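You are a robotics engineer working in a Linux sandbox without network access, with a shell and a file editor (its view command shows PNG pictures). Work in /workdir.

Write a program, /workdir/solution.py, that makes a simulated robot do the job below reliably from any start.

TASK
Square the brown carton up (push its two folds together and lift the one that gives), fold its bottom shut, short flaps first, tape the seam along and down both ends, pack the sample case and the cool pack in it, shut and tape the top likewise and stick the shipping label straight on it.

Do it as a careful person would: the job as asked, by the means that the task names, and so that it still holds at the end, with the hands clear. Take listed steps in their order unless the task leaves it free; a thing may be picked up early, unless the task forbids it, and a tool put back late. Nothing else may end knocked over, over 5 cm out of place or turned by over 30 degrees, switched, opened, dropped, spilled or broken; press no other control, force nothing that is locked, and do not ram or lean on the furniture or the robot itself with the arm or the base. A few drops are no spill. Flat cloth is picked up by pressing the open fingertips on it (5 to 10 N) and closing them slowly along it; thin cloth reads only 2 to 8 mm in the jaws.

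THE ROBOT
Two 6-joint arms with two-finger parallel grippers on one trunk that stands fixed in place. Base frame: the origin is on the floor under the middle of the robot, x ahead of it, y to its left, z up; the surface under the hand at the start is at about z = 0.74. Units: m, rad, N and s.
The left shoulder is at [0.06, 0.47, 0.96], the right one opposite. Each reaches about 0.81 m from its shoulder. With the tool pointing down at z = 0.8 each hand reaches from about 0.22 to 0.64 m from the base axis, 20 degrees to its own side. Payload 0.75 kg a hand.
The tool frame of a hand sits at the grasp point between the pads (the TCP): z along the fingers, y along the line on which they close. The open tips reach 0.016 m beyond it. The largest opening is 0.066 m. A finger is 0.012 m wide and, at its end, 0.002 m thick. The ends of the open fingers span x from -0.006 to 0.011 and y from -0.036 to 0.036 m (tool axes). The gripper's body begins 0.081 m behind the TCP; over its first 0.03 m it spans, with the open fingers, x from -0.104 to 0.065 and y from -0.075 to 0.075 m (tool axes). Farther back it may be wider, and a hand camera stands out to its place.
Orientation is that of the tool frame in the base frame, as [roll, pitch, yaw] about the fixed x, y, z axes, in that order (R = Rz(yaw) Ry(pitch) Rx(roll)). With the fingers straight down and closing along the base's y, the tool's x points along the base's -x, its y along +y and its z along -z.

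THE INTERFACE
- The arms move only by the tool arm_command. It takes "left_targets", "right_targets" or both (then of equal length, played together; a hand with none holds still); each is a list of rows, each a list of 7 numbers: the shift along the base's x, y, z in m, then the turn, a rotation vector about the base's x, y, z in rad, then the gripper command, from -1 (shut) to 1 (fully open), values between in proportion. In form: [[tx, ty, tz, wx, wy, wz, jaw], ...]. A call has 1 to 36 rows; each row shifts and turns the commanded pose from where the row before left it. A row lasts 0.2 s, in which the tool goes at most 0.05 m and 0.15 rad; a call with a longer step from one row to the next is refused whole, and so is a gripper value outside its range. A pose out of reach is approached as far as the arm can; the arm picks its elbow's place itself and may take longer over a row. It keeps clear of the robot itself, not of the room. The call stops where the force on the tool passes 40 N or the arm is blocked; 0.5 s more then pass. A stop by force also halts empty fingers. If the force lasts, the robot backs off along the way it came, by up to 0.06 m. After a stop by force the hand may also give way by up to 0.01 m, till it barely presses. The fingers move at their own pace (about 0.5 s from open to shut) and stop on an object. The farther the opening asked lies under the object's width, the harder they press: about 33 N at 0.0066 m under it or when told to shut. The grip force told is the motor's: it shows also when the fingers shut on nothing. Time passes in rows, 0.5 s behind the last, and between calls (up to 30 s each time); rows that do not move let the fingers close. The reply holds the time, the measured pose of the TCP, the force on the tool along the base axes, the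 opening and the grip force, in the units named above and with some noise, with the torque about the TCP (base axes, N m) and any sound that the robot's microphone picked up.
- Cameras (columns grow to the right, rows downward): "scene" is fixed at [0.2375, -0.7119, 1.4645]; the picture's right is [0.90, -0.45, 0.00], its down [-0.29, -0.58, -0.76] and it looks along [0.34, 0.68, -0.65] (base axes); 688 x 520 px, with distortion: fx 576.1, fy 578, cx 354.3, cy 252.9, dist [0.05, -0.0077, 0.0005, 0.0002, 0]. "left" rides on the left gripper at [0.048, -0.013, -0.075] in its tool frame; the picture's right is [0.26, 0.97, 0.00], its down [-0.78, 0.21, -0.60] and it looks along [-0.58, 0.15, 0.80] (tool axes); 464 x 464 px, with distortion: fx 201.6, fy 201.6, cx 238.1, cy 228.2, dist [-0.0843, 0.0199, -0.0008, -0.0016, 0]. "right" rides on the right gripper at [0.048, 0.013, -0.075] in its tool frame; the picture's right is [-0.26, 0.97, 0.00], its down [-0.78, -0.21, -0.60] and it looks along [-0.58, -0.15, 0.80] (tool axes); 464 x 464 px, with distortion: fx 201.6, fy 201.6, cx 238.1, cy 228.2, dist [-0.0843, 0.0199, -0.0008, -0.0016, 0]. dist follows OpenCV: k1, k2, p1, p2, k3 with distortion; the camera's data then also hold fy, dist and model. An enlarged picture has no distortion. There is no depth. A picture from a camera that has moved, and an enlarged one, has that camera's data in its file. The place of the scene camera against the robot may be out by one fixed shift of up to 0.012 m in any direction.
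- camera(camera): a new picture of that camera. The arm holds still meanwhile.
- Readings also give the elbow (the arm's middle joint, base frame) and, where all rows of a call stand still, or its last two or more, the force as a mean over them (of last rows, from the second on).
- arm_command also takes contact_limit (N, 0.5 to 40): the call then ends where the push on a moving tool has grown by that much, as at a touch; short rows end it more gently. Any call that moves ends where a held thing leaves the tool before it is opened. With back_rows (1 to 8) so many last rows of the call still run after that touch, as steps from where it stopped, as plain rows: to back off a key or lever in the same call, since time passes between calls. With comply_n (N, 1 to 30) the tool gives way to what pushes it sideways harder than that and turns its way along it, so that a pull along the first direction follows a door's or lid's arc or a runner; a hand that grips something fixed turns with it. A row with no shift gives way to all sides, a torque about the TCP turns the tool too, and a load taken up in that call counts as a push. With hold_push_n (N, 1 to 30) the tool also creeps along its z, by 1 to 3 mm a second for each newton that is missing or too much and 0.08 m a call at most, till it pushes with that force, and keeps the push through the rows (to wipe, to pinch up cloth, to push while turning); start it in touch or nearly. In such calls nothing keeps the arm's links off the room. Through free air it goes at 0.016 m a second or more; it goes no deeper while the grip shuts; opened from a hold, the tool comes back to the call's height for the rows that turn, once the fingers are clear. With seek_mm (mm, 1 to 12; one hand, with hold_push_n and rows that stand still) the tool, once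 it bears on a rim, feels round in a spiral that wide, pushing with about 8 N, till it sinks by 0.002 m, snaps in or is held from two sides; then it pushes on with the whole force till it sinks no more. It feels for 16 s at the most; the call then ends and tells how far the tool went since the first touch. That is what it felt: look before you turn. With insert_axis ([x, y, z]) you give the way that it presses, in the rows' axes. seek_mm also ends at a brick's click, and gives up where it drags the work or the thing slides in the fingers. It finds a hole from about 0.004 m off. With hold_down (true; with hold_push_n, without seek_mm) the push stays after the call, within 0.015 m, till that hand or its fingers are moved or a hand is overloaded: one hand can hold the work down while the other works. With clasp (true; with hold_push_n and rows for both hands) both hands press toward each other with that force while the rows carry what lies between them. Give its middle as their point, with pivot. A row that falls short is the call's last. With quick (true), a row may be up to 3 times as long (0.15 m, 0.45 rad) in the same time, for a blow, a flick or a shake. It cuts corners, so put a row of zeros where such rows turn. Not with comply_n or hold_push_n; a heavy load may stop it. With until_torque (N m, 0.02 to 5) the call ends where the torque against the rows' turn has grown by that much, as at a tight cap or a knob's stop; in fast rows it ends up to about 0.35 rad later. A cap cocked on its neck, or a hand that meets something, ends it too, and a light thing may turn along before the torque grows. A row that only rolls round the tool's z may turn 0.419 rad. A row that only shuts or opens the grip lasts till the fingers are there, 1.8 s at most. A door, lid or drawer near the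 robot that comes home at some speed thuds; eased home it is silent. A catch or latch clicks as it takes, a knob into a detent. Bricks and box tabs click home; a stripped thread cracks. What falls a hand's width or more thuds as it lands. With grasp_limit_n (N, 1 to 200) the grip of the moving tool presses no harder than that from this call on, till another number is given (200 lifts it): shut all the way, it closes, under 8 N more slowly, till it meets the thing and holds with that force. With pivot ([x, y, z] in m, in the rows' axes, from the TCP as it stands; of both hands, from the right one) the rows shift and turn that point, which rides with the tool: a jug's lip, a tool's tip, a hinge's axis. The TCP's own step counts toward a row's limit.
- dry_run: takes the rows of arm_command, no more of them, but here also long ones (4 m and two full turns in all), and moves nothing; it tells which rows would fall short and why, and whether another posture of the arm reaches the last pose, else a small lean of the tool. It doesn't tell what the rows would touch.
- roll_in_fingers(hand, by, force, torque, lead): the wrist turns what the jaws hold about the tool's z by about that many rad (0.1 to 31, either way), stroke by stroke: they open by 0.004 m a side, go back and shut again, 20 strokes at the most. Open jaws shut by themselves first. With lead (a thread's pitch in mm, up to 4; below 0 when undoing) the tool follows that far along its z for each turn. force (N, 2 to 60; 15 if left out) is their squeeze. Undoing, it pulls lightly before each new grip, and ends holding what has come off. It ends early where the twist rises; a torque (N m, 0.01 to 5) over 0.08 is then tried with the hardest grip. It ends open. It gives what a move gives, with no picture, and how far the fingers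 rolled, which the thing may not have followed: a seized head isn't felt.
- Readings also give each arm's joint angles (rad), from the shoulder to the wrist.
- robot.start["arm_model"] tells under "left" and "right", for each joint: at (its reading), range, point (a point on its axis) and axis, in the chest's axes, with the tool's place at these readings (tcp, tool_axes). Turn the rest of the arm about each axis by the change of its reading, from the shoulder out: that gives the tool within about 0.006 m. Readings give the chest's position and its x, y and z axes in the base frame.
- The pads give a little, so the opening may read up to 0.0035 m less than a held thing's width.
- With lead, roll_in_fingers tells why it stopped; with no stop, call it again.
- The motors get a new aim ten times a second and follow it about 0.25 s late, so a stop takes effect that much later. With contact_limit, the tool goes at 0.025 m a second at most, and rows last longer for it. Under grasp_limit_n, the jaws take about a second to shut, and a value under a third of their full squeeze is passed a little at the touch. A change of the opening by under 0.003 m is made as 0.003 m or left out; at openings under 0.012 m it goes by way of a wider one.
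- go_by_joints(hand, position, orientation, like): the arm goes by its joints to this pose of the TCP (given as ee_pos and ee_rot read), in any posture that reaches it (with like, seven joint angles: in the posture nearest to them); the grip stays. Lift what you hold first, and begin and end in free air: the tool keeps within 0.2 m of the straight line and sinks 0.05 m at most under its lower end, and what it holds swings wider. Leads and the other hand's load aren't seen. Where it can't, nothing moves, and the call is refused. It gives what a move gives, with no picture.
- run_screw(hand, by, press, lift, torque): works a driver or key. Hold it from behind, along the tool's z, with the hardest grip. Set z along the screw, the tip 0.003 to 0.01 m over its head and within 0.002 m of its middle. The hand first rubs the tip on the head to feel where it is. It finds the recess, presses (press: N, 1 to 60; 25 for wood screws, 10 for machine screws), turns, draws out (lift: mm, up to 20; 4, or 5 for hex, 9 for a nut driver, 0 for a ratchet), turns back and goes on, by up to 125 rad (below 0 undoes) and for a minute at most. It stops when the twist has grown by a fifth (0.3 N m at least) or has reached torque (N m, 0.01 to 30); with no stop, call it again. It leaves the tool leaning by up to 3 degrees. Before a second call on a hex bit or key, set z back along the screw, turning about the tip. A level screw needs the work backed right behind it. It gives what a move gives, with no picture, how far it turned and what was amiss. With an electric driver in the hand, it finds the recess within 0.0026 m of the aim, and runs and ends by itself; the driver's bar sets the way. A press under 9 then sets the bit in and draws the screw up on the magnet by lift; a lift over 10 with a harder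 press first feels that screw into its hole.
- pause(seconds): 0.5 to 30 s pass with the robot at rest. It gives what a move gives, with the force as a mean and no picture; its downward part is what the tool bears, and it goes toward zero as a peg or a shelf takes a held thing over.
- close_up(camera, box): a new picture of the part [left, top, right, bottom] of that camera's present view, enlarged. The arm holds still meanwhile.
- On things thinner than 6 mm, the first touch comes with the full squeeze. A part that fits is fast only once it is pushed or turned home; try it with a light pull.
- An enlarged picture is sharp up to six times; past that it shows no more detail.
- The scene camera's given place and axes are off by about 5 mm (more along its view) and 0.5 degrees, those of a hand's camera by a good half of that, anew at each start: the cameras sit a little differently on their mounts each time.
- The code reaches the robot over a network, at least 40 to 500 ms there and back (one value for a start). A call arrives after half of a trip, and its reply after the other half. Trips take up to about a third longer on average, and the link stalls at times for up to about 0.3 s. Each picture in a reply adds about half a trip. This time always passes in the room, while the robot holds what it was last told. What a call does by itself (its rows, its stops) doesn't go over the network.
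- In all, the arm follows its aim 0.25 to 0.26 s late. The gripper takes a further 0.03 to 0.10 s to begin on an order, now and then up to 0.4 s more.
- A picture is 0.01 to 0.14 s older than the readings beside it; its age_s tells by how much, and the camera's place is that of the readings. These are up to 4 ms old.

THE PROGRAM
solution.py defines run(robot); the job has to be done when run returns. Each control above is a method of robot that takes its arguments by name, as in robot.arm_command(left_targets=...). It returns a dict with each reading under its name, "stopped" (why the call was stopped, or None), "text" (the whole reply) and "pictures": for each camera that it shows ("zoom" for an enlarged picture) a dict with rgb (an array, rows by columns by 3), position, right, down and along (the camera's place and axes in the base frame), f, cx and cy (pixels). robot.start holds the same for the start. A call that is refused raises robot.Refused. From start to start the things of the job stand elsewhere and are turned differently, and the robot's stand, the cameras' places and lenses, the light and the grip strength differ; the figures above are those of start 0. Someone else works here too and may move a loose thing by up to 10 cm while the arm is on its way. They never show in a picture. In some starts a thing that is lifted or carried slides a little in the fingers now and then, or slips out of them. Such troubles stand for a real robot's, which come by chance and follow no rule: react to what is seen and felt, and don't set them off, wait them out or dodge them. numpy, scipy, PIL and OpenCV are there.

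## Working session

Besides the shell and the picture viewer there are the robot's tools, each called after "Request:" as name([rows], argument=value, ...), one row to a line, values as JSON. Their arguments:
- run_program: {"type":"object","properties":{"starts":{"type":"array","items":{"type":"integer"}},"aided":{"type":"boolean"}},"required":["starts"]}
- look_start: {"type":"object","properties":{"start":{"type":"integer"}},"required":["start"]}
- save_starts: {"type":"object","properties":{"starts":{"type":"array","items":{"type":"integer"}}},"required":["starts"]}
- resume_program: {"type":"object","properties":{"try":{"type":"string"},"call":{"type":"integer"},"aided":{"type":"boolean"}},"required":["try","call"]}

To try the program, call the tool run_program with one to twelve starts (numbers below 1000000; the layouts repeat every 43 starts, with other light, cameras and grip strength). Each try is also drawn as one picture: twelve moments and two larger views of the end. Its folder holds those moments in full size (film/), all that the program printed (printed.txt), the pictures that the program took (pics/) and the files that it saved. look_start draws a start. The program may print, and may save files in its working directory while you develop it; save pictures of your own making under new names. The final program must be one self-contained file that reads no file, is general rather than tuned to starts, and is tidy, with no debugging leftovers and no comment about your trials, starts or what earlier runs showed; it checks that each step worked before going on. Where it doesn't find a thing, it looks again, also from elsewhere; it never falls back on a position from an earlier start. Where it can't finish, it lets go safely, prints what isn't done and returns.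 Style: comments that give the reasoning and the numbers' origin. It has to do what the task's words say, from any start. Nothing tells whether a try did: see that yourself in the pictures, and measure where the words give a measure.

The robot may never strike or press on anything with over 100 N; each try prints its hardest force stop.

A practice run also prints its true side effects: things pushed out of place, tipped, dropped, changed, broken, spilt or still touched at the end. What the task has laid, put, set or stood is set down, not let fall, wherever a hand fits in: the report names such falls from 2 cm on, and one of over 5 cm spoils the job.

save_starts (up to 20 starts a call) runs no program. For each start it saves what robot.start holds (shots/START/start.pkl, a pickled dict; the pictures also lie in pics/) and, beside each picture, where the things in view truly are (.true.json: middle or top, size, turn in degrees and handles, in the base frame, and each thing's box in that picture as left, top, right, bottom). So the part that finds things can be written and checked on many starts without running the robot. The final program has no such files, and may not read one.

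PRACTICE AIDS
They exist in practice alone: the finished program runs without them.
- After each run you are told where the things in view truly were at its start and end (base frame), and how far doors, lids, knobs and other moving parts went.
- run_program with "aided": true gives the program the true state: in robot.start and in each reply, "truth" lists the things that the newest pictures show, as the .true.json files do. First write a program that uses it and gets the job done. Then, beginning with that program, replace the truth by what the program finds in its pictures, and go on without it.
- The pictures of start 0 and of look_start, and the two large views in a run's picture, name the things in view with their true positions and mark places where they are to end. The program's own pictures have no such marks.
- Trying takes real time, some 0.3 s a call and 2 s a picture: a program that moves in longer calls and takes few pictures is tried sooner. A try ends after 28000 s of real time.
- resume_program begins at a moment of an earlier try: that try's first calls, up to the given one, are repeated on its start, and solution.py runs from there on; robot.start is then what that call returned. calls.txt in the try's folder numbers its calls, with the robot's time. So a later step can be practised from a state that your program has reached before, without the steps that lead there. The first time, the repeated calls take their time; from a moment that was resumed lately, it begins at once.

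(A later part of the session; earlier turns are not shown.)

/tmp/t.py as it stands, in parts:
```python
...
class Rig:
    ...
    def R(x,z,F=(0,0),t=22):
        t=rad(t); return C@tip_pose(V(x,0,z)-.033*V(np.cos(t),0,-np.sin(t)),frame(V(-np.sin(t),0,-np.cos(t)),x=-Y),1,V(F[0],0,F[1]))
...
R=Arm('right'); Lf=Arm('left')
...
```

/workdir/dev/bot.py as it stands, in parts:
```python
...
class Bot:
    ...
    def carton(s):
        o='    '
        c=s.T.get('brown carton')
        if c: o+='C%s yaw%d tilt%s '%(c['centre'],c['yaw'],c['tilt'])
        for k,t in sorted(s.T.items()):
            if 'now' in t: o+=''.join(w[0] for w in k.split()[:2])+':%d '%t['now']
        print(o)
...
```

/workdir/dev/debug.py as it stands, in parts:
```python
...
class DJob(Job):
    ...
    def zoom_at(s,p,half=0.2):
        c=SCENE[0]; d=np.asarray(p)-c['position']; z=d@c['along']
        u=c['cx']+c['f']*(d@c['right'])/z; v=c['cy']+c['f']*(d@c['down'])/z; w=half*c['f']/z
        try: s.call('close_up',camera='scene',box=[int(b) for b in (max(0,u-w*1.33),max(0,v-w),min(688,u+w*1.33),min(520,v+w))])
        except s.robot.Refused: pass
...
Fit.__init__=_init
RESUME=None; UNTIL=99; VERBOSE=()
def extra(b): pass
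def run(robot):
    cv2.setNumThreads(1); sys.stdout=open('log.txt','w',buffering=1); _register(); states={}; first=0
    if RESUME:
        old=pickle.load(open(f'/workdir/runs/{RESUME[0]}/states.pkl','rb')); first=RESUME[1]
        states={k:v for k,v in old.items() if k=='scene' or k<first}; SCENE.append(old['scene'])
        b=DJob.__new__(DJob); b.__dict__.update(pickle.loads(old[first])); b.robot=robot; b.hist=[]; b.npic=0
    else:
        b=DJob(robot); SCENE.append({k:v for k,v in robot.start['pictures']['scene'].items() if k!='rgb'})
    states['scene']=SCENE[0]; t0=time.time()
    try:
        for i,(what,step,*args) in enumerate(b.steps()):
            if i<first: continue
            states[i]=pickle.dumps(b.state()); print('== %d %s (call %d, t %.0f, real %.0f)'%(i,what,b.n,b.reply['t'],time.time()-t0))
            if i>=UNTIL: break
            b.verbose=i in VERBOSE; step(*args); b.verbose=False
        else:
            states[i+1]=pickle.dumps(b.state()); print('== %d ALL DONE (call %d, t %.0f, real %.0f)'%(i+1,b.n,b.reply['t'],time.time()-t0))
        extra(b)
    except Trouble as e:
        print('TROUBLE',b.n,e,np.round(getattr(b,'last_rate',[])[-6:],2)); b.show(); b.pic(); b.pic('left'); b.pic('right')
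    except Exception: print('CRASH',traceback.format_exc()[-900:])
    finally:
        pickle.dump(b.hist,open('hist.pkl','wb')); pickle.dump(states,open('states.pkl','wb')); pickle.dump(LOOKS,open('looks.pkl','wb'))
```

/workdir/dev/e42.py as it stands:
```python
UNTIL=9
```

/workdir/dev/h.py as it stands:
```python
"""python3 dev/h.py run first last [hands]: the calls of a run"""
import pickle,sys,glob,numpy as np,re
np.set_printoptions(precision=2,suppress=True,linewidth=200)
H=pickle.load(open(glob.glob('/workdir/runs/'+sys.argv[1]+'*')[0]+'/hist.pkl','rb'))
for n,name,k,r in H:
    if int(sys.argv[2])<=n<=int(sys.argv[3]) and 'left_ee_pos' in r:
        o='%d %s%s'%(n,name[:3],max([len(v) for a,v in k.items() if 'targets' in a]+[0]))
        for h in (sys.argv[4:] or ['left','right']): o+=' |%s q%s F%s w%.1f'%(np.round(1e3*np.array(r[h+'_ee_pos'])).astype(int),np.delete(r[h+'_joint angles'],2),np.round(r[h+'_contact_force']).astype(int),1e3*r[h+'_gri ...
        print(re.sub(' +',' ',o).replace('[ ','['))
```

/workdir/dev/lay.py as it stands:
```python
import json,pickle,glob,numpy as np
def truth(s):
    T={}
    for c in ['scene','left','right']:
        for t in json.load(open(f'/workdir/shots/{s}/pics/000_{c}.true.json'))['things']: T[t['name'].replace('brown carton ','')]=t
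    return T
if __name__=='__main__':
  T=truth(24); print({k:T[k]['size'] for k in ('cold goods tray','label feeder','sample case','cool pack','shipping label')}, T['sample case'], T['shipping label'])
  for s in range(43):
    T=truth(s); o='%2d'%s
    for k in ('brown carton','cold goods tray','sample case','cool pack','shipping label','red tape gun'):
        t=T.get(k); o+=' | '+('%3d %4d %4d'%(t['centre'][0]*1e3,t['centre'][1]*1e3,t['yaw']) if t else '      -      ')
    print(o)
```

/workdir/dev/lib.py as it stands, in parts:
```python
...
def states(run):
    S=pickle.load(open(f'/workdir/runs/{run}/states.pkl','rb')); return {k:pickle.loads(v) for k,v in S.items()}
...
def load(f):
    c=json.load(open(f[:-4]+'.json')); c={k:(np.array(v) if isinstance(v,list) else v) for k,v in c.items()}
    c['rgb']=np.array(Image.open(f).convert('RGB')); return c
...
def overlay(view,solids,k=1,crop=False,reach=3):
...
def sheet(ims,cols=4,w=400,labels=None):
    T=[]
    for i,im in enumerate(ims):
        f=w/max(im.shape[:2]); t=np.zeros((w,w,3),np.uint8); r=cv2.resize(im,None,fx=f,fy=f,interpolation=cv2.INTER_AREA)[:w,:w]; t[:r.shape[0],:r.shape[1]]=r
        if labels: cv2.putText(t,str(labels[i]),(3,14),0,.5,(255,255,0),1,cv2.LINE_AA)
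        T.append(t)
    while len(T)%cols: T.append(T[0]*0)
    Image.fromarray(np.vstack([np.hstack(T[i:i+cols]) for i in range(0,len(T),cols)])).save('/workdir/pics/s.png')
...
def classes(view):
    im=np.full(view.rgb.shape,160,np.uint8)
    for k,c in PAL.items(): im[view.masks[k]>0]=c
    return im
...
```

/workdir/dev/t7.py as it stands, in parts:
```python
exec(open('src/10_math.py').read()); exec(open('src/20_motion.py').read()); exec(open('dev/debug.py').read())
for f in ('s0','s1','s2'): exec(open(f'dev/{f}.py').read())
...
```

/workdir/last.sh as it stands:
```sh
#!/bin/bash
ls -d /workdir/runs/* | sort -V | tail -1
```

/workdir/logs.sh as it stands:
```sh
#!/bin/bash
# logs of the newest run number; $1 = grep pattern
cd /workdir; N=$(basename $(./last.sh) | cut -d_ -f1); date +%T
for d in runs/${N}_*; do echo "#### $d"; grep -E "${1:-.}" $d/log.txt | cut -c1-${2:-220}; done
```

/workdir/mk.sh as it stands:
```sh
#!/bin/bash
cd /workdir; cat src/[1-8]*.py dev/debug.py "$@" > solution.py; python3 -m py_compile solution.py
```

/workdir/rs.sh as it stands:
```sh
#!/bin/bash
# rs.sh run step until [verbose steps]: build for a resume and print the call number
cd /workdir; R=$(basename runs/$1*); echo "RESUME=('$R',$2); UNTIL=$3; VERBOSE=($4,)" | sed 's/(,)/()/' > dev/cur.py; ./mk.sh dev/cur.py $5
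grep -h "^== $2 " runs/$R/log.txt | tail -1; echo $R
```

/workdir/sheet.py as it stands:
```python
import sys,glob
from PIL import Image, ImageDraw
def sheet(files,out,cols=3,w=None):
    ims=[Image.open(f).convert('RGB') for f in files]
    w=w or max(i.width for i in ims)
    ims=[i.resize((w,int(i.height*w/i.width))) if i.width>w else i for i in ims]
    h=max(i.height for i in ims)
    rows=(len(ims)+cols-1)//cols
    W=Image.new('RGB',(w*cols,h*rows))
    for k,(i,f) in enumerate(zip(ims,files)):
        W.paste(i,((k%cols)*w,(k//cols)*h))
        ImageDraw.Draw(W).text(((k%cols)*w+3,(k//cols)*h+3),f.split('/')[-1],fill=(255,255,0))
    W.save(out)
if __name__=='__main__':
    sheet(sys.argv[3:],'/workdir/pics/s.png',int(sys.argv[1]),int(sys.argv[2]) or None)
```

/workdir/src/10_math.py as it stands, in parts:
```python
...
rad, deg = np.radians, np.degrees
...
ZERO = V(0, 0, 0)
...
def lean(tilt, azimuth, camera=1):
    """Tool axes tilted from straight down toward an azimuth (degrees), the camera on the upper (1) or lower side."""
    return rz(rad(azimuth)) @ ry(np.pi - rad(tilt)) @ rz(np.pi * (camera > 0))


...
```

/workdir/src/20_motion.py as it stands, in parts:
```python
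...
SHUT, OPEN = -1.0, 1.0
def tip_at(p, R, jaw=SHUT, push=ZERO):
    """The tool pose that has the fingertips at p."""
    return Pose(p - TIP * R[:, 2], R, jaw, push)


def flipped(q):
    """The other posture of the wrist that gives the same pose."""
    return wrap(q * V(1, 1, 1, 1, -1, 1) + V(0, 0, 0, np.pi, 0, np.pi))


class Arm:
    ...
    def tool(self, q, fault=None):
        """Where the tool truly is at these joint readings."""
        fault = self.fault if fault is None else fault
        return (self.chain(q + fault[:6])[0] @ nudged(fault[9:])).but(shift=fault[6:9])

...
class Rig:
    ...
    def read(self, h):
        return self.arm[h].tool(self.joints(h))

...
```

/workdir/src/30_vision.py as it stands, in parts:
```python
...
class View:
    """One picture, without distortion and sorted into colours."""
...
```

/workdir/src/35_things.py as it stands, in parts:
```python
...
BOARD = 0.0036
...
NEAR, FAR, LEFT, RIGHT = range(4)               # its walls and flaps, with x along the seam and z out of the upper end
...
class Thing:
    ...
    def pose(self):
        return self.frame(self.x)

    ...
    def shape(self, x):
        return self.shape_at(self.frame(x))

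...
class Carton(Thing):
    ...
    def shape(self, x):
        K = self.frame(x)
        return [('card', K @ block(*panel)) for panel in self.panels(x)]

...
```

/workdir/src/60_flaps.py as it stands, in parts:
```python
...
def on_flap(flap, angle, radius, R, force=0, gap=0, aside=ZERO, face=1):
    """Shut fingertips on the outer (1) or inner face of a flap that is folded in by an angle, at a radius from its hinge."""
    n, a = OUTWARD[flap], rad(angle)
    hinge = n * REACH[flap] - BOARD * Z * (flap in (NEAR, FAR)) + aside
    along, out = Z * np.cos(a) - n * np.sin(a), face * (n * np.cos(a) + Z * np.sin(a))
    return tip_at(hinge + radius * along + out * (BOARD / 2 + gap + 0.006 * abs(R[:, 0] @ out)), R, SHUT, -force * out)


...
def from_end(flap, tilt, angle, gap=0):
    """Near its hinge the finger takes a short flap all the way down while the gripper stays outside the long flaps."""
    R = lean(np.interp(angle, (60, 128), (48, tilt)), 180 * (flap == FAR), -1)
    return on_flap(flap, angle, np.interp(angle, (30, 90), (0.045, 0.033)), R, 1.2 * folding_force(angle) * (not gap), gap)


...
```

View /workdir/pics/s.png

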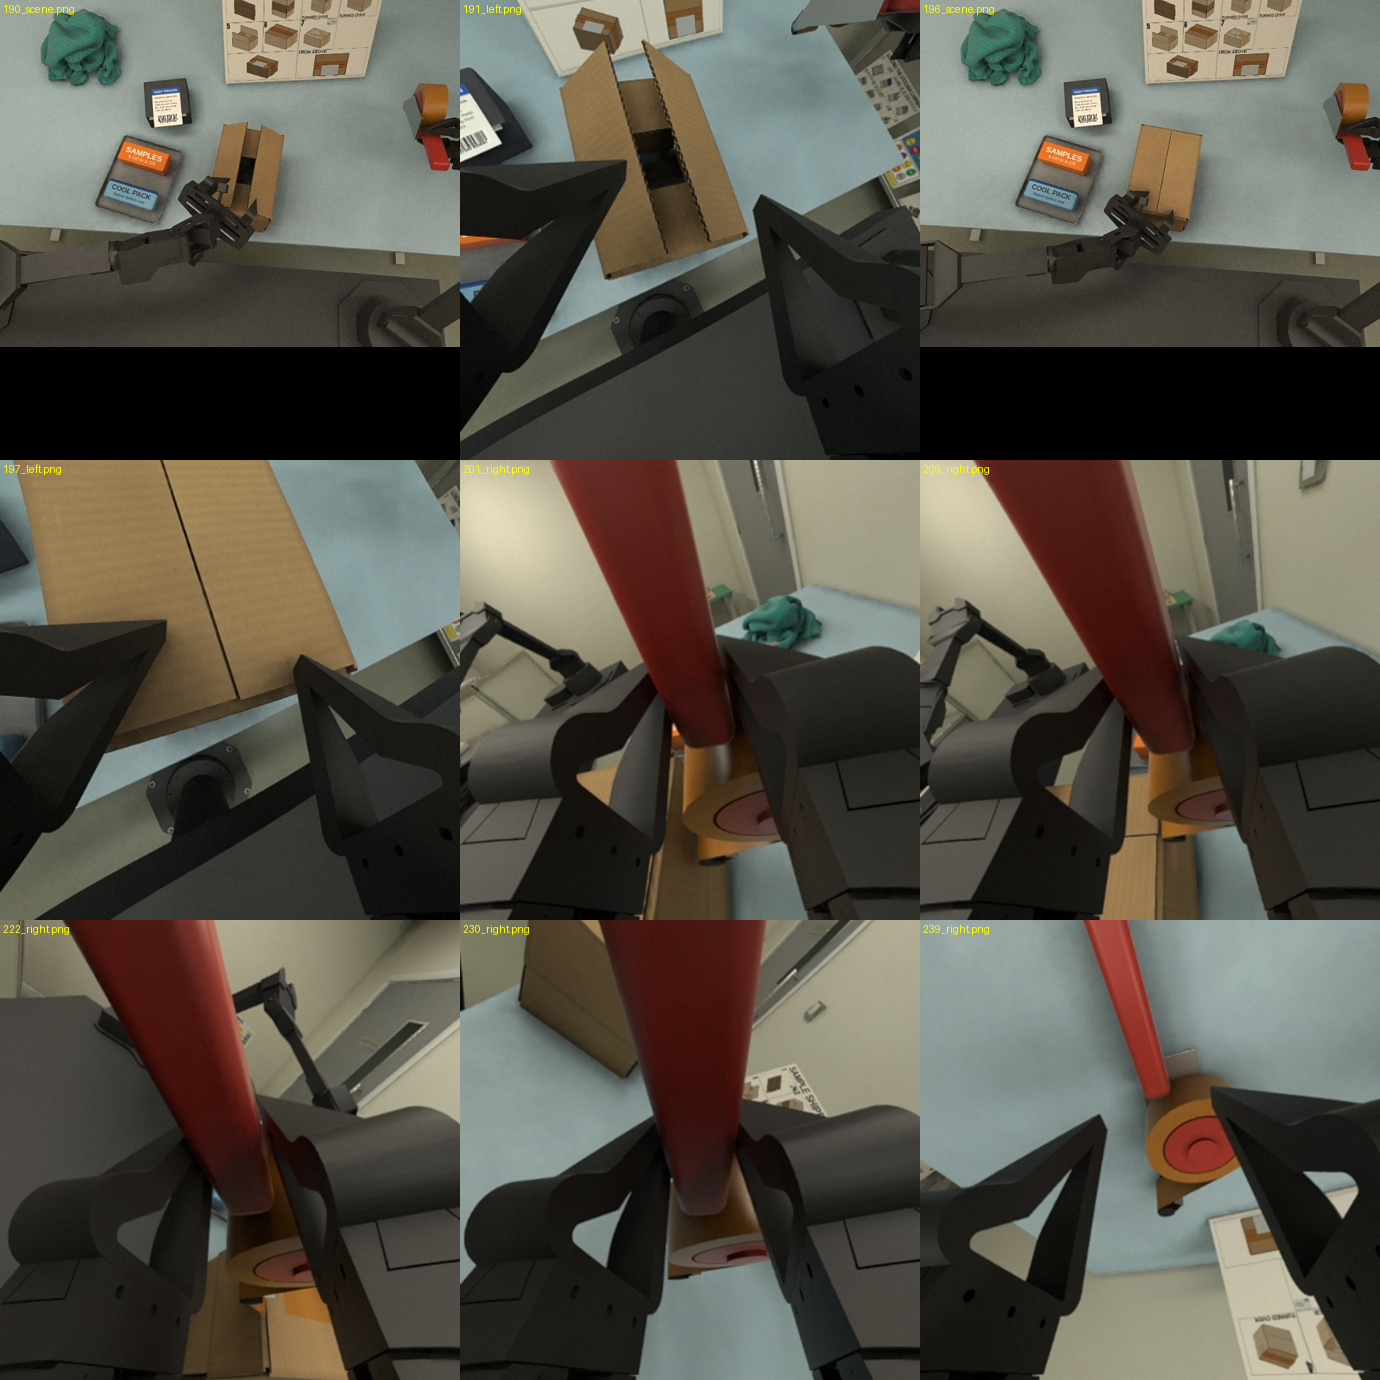

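```bash
cd /workdir && python3 - <<'E'
s=open('src/60_flaps.py').read()
s=s.replace("""    return tip_at(hinge + radius * along + out * (BOARD / 2 + gap + 0.006 * abs(R[:, 0] @ out)), R, SHUT, -force * out)
""","""    return touching(hinge + radius * along + out * (BOARD / 2 + gap), out, R, SHUT, -force * out)
""")
s=s.replace("R = lean(np.interp(angle, (60, 128), (48, tilt)), 180 * (flap == FAR), -1)","R = lean(np.interp(angle, (60, 128), (48, tilt)), 180 * (flap == FAR))")
open('src/60_flaps.py','w').write(s)
s=open('src/20_motion.py').read()
s=s.replace('''def flipped(q):''','''def touching(p, normal, R, jaw=SHUT, push=ZERO):
    """The same, with the nearer corner of the tips on a surface through p. They reach 9 mm toward the camera."""
    corner = min((x * R[:, 0] for x in (-0.0012, 0.0088)), key=lambda c: c @ normal)
    return tip_at(p - normal * (corner @ normal), R, jaw, push)


def flipped(q):''')
open('src/20_motion.py','w').write(s)
s=open('dev/debug.py').read()
s=s.replace("b.verbose=i in VERBOSE; step(*args); b.verbose=False","b.verbose=i in VERBOSE; step(*args); b.verbose=False\n            if i in SNAP: b.zoom_at(b.carton.pose.p,.15)")
s=s.replace("RESUME=None; UNTIL=99; VERBOSE=()","RESUME=None; UNTIL=99; VERBOSE=(); SNAP=(7,8,9,13,15,17,20,22,23)")
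open('dev/debug.py','w').write(s)
E
./rs.sh 074 8 18 17
```

```text
== 8 tip (call 204, t 409, real 258)
074_start302
```

Request:
resume_program(try="074_start302", call=204, aided=true)

```text
start 302: the program ran to its end; ended at 698 s after 156 calls; force stops 0; side effects: sample box is still touched; shipper is still touched; picture: runs/075_start302/film.png
truly, at the start (base frame, m): brown carton middle [0.386, -0.147, 0.742], turned -78.0 degrees; sample case middle [0.446, 0.139, 0.771], turned -103.0 degrees; brown carton inside top [0.342, -0.156, 0.816], turned -78.0 degrees; cool pack middle [0.344, 0.163, 0.761], turned -103.0 degrees; shipping label middle [0.586, 0.09, 0.815], turned -79.0 degrees; cold goods tray middle [0.395, 0.151, 0.748], turned -103.0 degrees; brown carton back wall middle [0.416, -0.288, 0.751], turned to 178.0 degrees (shut 90.0, open 0.0); brown carton back bottom flap middle [0.331, -0.307, 0.751], turned to 0.0 degrees (shut 90.0, open 0.0); brown carton front bottom flap middle [0.3, -0.165, 0.742], turned to 0.0 degrees (shut 90.0, open 0.0); brown carton left wall middle [0.379, -0.115, 0.748], turned to 2.0 degrees (shut 90.0, open 0.0); brown carton left bottom flap middle [0.297, -0.132, 0.748], turned to 0.0 degrees (shut 90.0, open 0.0); brown carton left top flap middle [0.46, -0.097, 0.748], turned to 0.0 degrees (shut 90.0, open 0.0); brown carton back top flap middle [0.502, -0.27, 0.751], turned to 0.0 degrees (shut 90.0, open 0.0); brown carton front top flap middle [0.471, -0.128, 0.742], turned to 0.0 degrees (shut 90.0, open 0.0); label feeder middle [0.612, 0.095, 0.777], turned -79.0 degrees; red tape gun middle [0.47, -0.502, 0.769], turned 4.0 degrees
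truly, at the end (base frame, m): brown carton middle [0.471, -0.201, 0.792], turned 176.0 degrees; sample case middle [0.457, -0.139, 0.793], turned 177.0 degrees; brown carton inside top [0.476, -0.127, 0.748], turned 176.0 degrees; cool pack middle [0.474, -0.08, 0.764], turned -4.0 degrees; shipping label middle [0.586, 0.09, 0.815], turned -79.0 degrees; brown carton front bottom flap middle [0.473, -0.164, 0.742], turned to 90.0 degrees (shut 90.0, open 0.0); brown carton right bottom flap middle [0.405, -0.122, 0.745], turned to 89.7 degrees (shut 90.0, open 0.0); brown carton back bottom flap middle [0.476, -0.089, 0.742], turned to 90.0 degrees (shut 90.0, open 0.0); brown carton back wall middle [0.479, -0.052, 0.792], turned to 90.8 degrees (shut 90.0, open 0.0); brown carton right wall middle [0.368, -0.12, 0.792], turned to 89.2 degrees (shut 90.0, open 0.0); brown carton left bottom flap middle [0.545, -0.131, 0.745], turned to 89.7 degrees (shut 90.0, open 0.0); brown carton front top flap middle [0.47, -0.223, 0.872], turned to -37.4 degrees (shut 90.0, open 0.0); brown carton right top flap middle [0.368, -0.12, 0.876], turned to -0.0 degrees (shut 90.0, open 0.0); brown carton left wall middle [0.582, -0.133, 0.792], turned to 89.2 degrees (shut 90.0, open 0.0); brown carton back top flap middle [0.48, -0.026, 0.869], turned to -45.2 degrees (shut 90.0, open 0.0); brown carton left top flap middle [0.583, -0.133, 0.876], turned to -1.5 degrees (shut 90.0, open 0.0)
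truly, parts that move: brown carton back wall turns from 90 (shut) to 0 (open) degrees: 178 at the start, 90.1 to 178 on the way, 90.8 at the end; brown carton back bottom flap turns from 90 (shut) to 0 (open) degrees: 0 at the start, -3.4 to 90.3 on the way, 90 at the end; brown carton front bottom flap turns from 90 (shut) to 0 (open) degrees: 0 at the start, -3 to 90.3 on the way, 90 at the end; brown carton left wall turns from 90 (shut) to 0 (open) degrees: 2 at the start, 2 to 89.9 on the way, 89.2 at the end; brown carton left bottom flap turns from 90 (shut) to 0 (open) degrees: 0 at the start, 0 to 133.5 on the way, 89.7 at the end; brown carton left top flap turns from 90 (shut) to 0 (open) degrees: 0 at the start, -2 to 0.6 on the way, -1.5 at the end; brown carton back top flap turns from 90 (shut) to 0 (open) degrees: 0 at the start, -79.7 to 4.8 on the way, -45.2 at the end; brown carton front top flap turns from 90 (shut) to 0 (open) degrees: 0 at the start, -67.4 to 2.9 on the way, -37.4 at the end
```

```bash
cd /workdir && ./logs.sh . 190 | sed 's/ w0//g' ; ls runs/075*/pics/*zoom*.png; python3 sheet.py 3 460 $(ls runs/075*/pics/*zoom*.png) $(ls runs/075*/pics/*.png | tail -5)
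```

```text
11:31:10
#### runs/075_start302
== 8 tip (call 204, t 409, real 0)
  [211] saw carton slr 0.93/171 [389 -132] -6 [89 90 90 90 89] e[3 2 -1] 0.1 | bb:90 bt:1 bw:89 fb:90 ft:1 lb:90 rb:90 
  approach {'l': (0, 18), 'r': (0, 25)}
  [224] saw carton slr 0.97/184 [388 -126] -3 [89 90 90 90 89] e[5 3 0] 87.5 | bb:90 bt:1 bw:89 fb:90 lb:89 rb:89 
== 9 stand up (call 225, t 454, real 55)
  [232] saw carton slr 0.92/186 [387 -125] -3 [90 90 90 89 89] e[4 3 0] 87.5 | bb:90 bt:1 bw:89 fb:90 lb:89 rb:89 
  approach {'l': (0, 16), 'r': (0, 23)}
  [245] saw carton slr 0.91/176 [393 -128] -2 [90 0 1 1 1] e[4 2 0] 0.1 | bb:90 bt:1 bw:89 fb:90 lb:89 rb:89 
== 10 make room (call 246, t 501, real 95)
  [250] saw carton slr 0.85/192 [393 -129] -2 [91 0 1 1 1] e[4 1 0] 0.0 | bb:90 bt:1 bw:89 fb:90 lb:89 rb:89 
  approach {'r': ((0, 1), 25)}
  [262] saw carton slr 0.86/187 [472 -133] -1 [91 -1 1 1 1] e[5 1 0] -0.0 | bb:90 bt:1 bw:89 fb:90 lb:89 rb:89 
== 11 splay (call 262, t 520, real 112)
  [268] saw carton slr 0.91/338 [471 -133] -1 [91 -1 1 1 1] e[4 1 0] 0.1 | bb:90 bt:1 bw:89 fb:90 lb:89 rb:89 
  approach {'l': ((42, -65), 25), 'r': ((30, 90), 25)}
  [277] saw carton slr 0.98/396 [470 -132] -2 [91 0 1 -45 -37] e[4 2 0] 0.1 | bb:90 bt:-45 bw:89 fb:90 ft:-37 lb:89 rb:89 
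== 12 relay pack (call 277, t 557, real 151)
  [280] saw cool pack l 1.00/115 [347 164] 77 e[3 1 1] -0.5
  approach {'l': ((0, 0), 20)}
== 13 stow pack (call 298, t 601, real 189)
  [301] saw carton slr 0.86/212 [470 -132] -2 [91 0 1 -45 -38] e[4 2 0] 0.1 | bb:90 bt:-45 bw:89 fb:90 ft:-37 lb:89 rb:89 
  [303] saw cool pack r 1.00/82 [274 -111] -90 e[4 1 1] 0.1
  approach {'r': ((0, 3.141592653589793), 12)}
  [318] MISSED cool pack r 1.00/13 1.00/13 1.00/13 1.00/12 
== 14 relay case (call 319, t 631, real 215)
  [322] saw sample case l 0.95/80 [450 144] 77 e[4 5 2] -0.4
  approach {'l': ((0, 3.141592653589793), 25)}
== 15 stow case (call 339, t 669, real 241)
  [342] saw carton slr 0.88/212 [479 -123] -3 [91 0 -1 -44 -37] e[4 2 0] -0.2 | bb:90 bt:-45 bw:89 fb:90 ft:-37 lb:89 lt:-1 rb:89 
  [344] saw sample case r 0.84/78 [275 -112] -90 e[3 0 1] 0.4
  approach {'r': ((0, 3.141592653589793), 18)}
TROUBLE 357 the sample case is not in the right hand [0.15 0.15 0.19 0.19 0.19 0.15]
  [357]  |l[312 179 1036] e[-1 4 1] F[1 -2 0] w66 |r[460 -140 804] e[6 0 3] F[0 -3 27] w66 C[471 -201 792] y176 t90 bb:90 bt:-45 bw:89 fb:90 ft:-37 lb:89 lt:-1 rb:89 
runs/075_start302/pics/266_zoom.png
runs/075_start302/pics/288_zoom.png
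runs/075_start302/pics/362_zoom.png
```

View /workdir/pics/s.png

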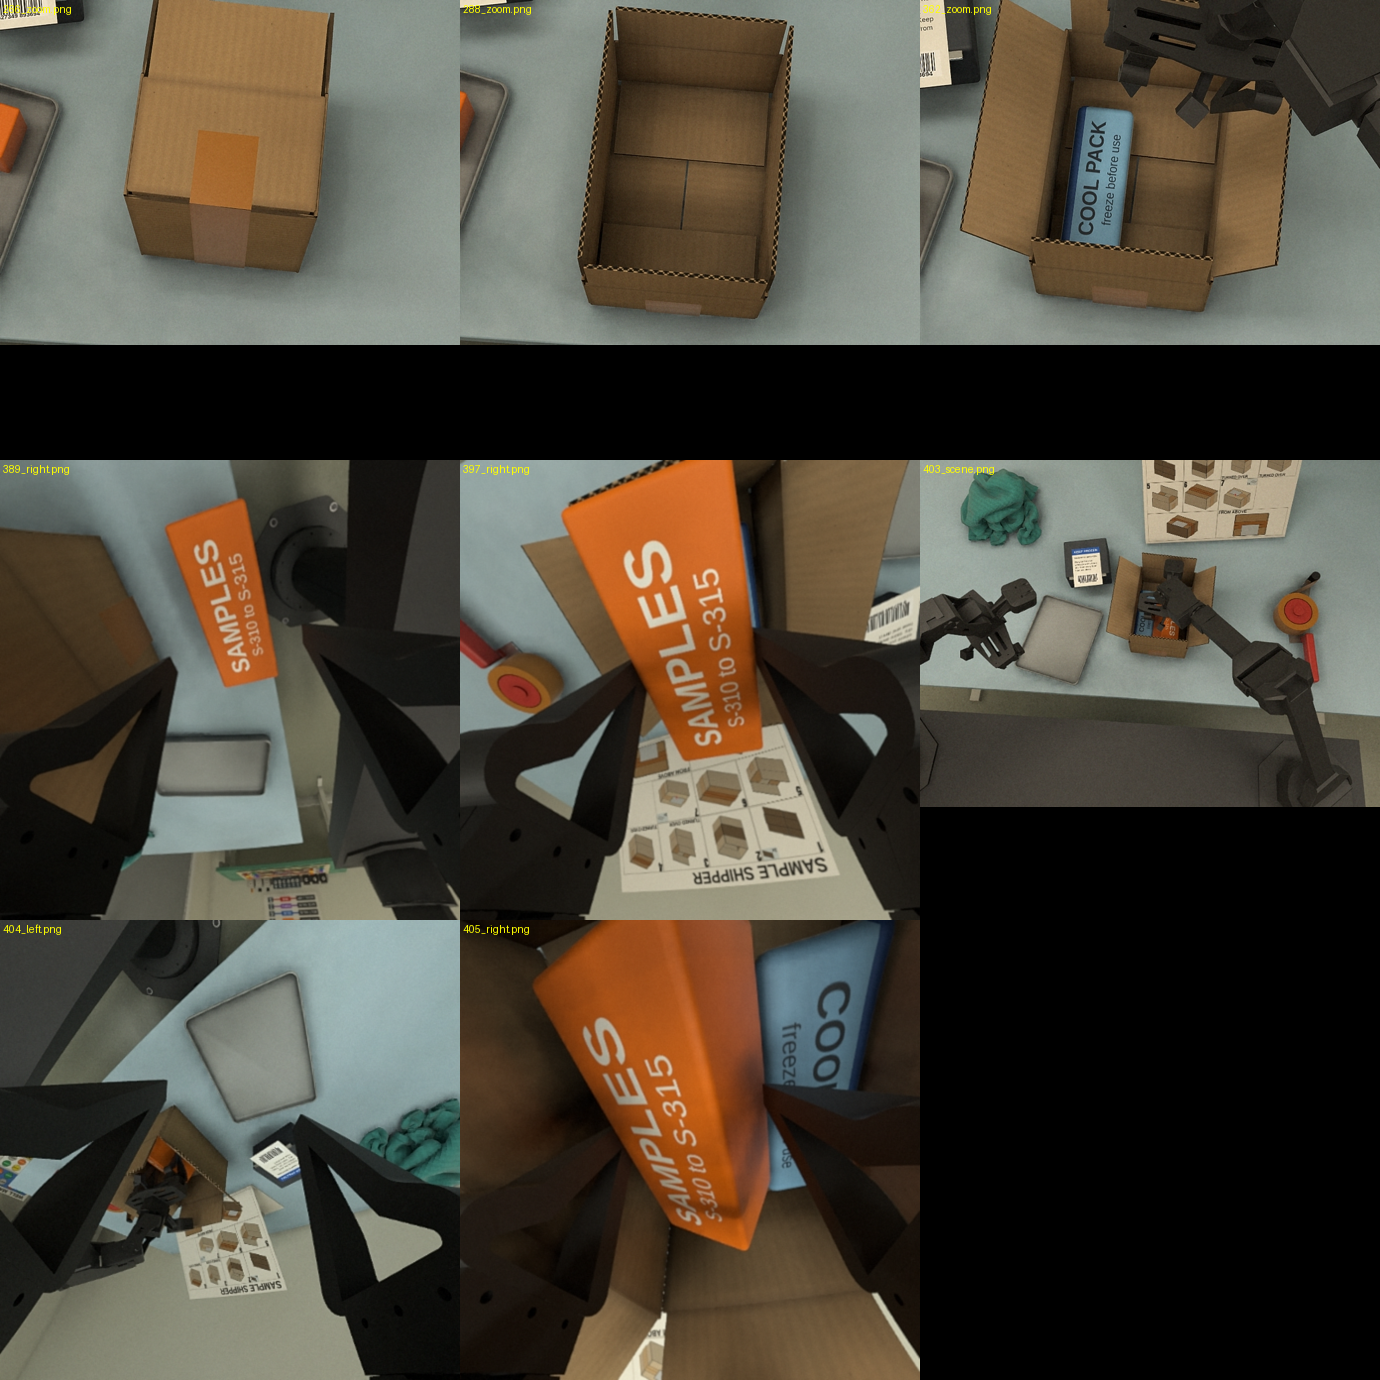

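```bash
cd /workdir && python3 dev/h.py 075 304 317 right | cut -c1-120; python3 dev/h.py 075 345 357 right | cut -c1-120; cat > /tmp/x.py <<'E'
exec(open('/workdir/dev/lib.py').read())
L=pickle.load(open(glob.glob('/workdir/runs/075*')[0]+'/hist.pkl','rb'))
for n,name,k,r in L:
    if n in (310,311,312,313,314,351,352,353,354,355,356) and 'right_ee_rot' in r: print(n,deg(r['right_ee_rot']).round(1))
E
python3 /tmp/x.py; python3 sheet.py 3 460 $(ls runs/075*/pics/*_right.png | tail -8 | head -6)
```

```text
304 arm2 |[273 -116 808] q[1.04 0.47 1.8 -0.04 0.9 -0.52] F[1 2 2] w65.7
305 arm4 |[272 -116 774] q[1.04 0.54 1.81 -0.04 0.81 -0.52] F[0 1 2] w65.7
306 arm1 |[272 -113 772] q[1.05 0.56 1.8 -0.04 0.81 -0.53] F[-2 -3 1] w65.7
307 arm1 |[270 -116 770] q[1.05 0.56 1.81 -0.04 0.81 -0.53] F[2 5 -1] w65.7
308 arm1 |[270 -117 770] q[1.04 0.55 1.82 -0.04 0.81 -0.52] F[3 6 -1] w51.7
309 arm3 |[272 -116 808] q[1.04 0.47 1.8 -0.04 0.9 -0.53] F[0 1 -6] w51.7
310 arm22 |[468 -148 961] q[0.59 0.5 1.2 0.2 1.32 0.59] F[-5 -4 -4] w51.7
312 arm12 |[465 -99 802] q[0.68 0.78 1.26 0.21 0.97 0.56] F[-7 -4 0] w51.7
313 arm1 |[464 -103 797] q[0.67 0.78 1.28 0.21 0.95 0.56] F[1 2 -2] w51.7
314 arm1 |[466 -102 800] q[0.67 0.78 1.27 0.22 0.97 0.56] F[-2 -1 -3] w51.7
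315 arm4 |[469 -97 785] q[0.67 0.81 1.26 0.23 0.93 0.56] F[-6 -5 -1] w51.7
316 arm1 |[470 -95 786] q[0.68 0.81 1.25 0.23 0.93 0.57] F[-4 -4 2] w59.7
317 arm11 |[469 -154 992] q[0.59 0.47 1.15 0.18 1.39 0.59] F[0 0 -3] w59.7
345 arm2 |[274 -116 827] q[1.04 0.43 1.78 -0.04 0.96 -0.53] F[0 2 2] w65.7
346 arm4 |[274 -117 791] q[1.04 0.5 1.81 -0.04 0.86 -0.53] F[0 2 2] w65.7
347 arm1 |[272 -116 791] q[1.04 0.51 1.8 -0.03 0.86 -0.53] F[-2 -4 0] w65.7
348 arm1 |[276 -115 793] q[1.04 0.51 1.79 -0.04 0.87 -0.54] F[0 -2 -1] w65.7
349 arm1 |[276 -115 794] q[1.04 0.51 1.79 -0.04 0.87 -0.54] F[-2 -2 0] w51.7
350 arm3 |[277 -115 830] q[1.03 0.43 1.77 -0.04 0.96 -0.55] F[0 0 -5] w51.7
351 arm25 |[456 -142 985] q[0.7 0.61 0.92 -0.03 1.64 0.77] F[-8 -6 -4] w51.7
353 arm12 |[456 -140 833] q[0.71 0.7 1.28 -0.04 1.16 0.77] F[0 0 18] w51.7
354 arm1 |[458 -142 831] q[0.7 0.7 1.28 -0.04 1.16 0.76] F[-4 -4 24] w52.1
355 arm1 |[458 -143 825] q[0.7 0.71 1.28 -0.04 1.15 0.76] F[-6 -8 26] w54.0
356 arm4 |[461 -144 808] q[0.7 0.75 1.28 -0.04 1.12 0.76] F[-6 -10 30] w62.7
357 arm1 |[459 -142 803] q[0.7 0.76 1.28 -0.04 1.11 0.76] F[0 -3 27] w66.1
310 [167.   -0.7 178.1]
312 [ 167.1    0.2 -179.8]
313 [167.2   0.  180. ]
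314 [166.9  -0.6 179.4]
351 [-177.6   -0.1  176.1]
353 [-178.5    2.   177.7]
354 [-178.9    1.5  177.5]
355 [-178.4    1.3  177.5]
356 [-178.4    1.3  177.3]
```

View /workdir/pics/s.png

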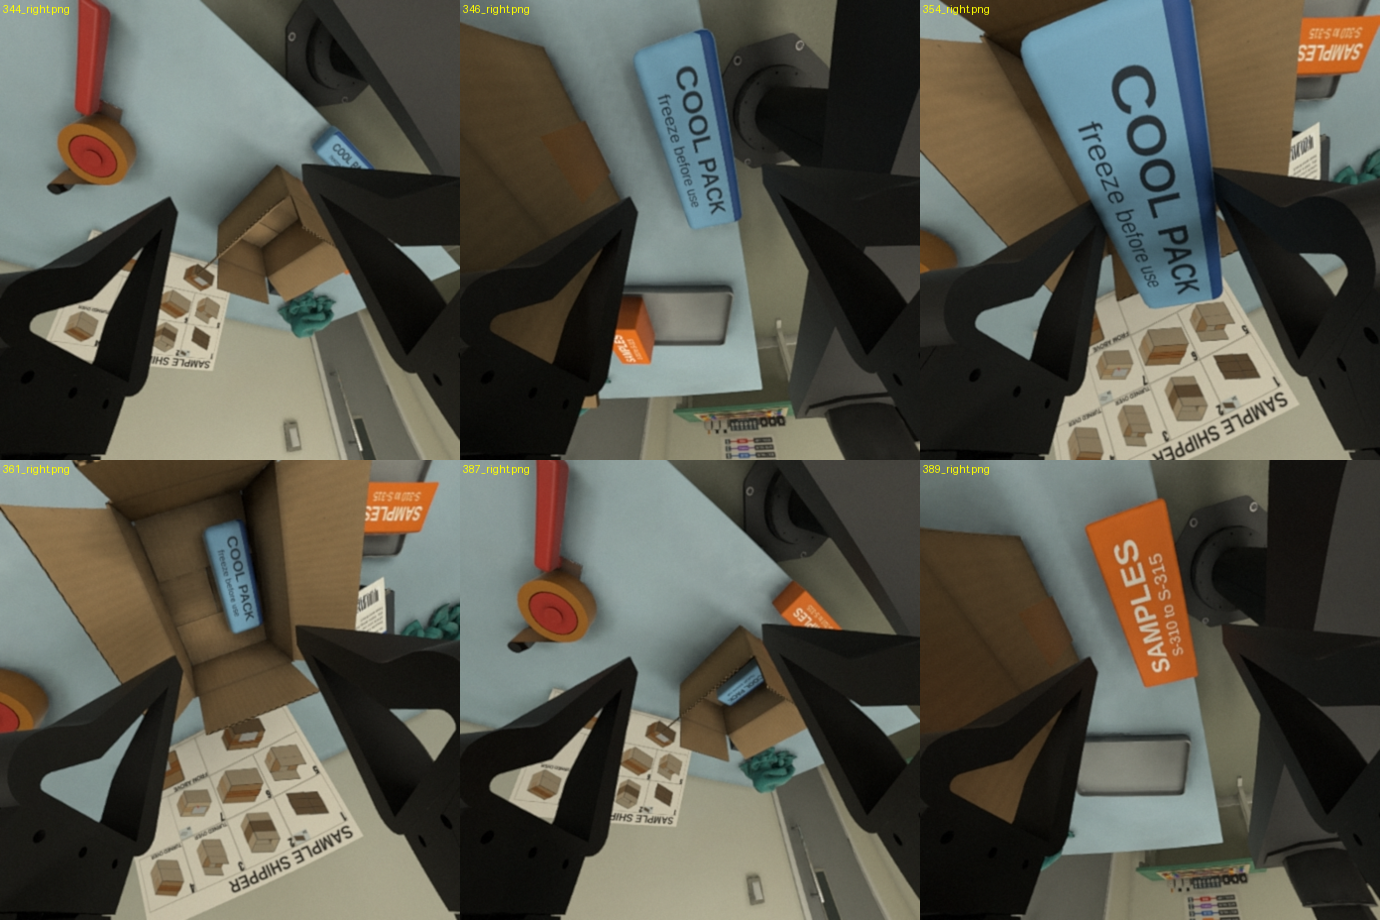

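```bash
cd /workdir && cat >> dev/lib.py <<'E'
import types
def register():
    m=sys.modules.setdefault('sol',types.ModuleType('sol'))
    for k,v in list(globals().items()):
        if isinstance(v,type): setattr(m,k,v)
register()
def rundir(r): return glob.glob('/workdir/runs/'+r+'*')[0]
def looks(r): return [pickle.loads(l) for l in pickle.load(open(rundir(r)+'/looks.pkl','rb'))]
def hist(r): return pickle.load(open(rundir(r)+'/hist.pkl','rb'))
def state(r,i): return pickle.loads(pickle.load(open(rundir(r)+'/states.pkl','rb'))[i])
E
cat > /tmp/x.py <<'E'
exec(open('/workdir/dev/lib.py').read())
for l in looks('075'):
    if l['n']>=301: print(l['n'],[(k[:10],l['T'][k].get('centre',l['T'][k].get('top')),l['T'][k].get('yaw')) for k in ('cool pack','inside','sample case')])
S=state('075',15); a=S['arm']['right']; print(a.fault)
for n,name,k,r in hist('075'):
    if n in (315,316,353): print(n,a.tool(np.delete(r['right_joint angles'],2)).p)
E
python3 /tmp/x.py
```

```text
301 [('cool pack', [0.27, -0.112, 0.757], 90.0), ('inside', [0.467, -0.134, 0.748], 178.0), ('sample cas', [0.446, 0.139, 0.771], -103.0)]
303 [('cool pack', [0.27, -0.112, 0.757], 90.0), ('inside', [0.467, -0.134, 0.748], 178.0), ('sample cas', [0.446, 0.139, 0.771], -103.0)]
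318 [('cool pack', [0.472, -0.092, 0.764], -2.0), ('inside', [0.476, -0.125, 0.748], 177.0), ('sample cas', [0.446, 0.139, 0.771], -103.0)]
322 [('cool pack', [0.472, -0.092, 0.764], -2.0), ('inside', [0.476, -0.125, 0.748], 177.0), ('sample cas', [0.446, 0.139, 0.771], -103.0)]
342 [('cool pack', [0.472, -0.092, 0.764], -2.0), ('inside', [0.476, -0.125, 0.748], 177.0), ('sample cas', [0.272, -0.112, 0.767], -90.0)]
344 [('cool pack', [0.472, -0.092, 0.764], -2.0), ('inside', [0.476, -0.125, 0.748], 177.0), ('sample cas', [0.272, -0.112, 0.767], -90.0)]
[-0.0117 -0.0005 -0.0044  0.0338 -0.0192 -0.0143 -0.002  -0.0002 -0.0012  0.0005 -0.0007 -0.0005  0.0012 -0.0052 -0.0003]
315 [ 0.4724 -0.0958  0.7875]
316 [ 0.4734 -0.0945  0.7882]
353 [ 0.4577 -0.1377  0.8344]
```

```bash
cd /workdir && cat >> dev/lib.py <<'E'
def pic_file(r,n):
    """file of the picture taken by call n"""
    F=[f for f in sorted(glob.glob(rundir(r)+'/pics/*.png'),key=lambda f:int(f.split('/')[-1].split('_')[0])) if '/000_' not in f]
    N=[m for m,name,k,_ in hist(r) if name in('camera','close_up')]
    return F[len(F)-len(N)+N.index(n)]
def look_views(r,l):
    O=l['optics']; W=[]
    for name,n,q in l['pictures']:
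        if q is not None: O.eye[name].arm.q=q
        W.append(View(O,name,load(pic_file(r,n))))
    return W
E
cat > /tmp/x.py <<'E'
exec(open('/workdir/dev/lib.py').read())
l=[l for l in looks('075') if l['n']==318][0]; w=look_views('075',l)[0]; th=l['thing']
sheet([overlay(w,th.shape(l['fit'].x),3,True),classes(w)],2,600)
for u,v in ((200,60),(195,110),(215,110),(250,90),(260,130),(230,180),(100,300),(400,300)): p=w.rgb[v-1:v+2,u-1:u+2].mean((0,1)); print(u,v,p,np.log((p[::2]+.01)/(p[1]+.01)))
E
python3 /tmp/x.py
```

```text
200 60 [0.5304 0.396  0.2854] [ 0.2859 -0.3181]
195 110 [0.5738 0.4267 0.2951] [ 0.2903 -0.3585]
215 110 [0.4224 0.4322 0.4458] [-0.0224  0.0304]
250 90 [0.2116 0.2768 0.4104] [-0.2579  0.3826]
260 130 [0.1872 0.1847 0.2215] [0.0127 0.1731]
230 180 [0.6986 0.5106 0.3597] [ 0.3084 -0.3422]
100 300 [0.758  0.756  0.7479] [ 0.0026 -0.0106]
400 300 [0.1636 0.1438 0.1215] [ 0.121  -0.1566]
```

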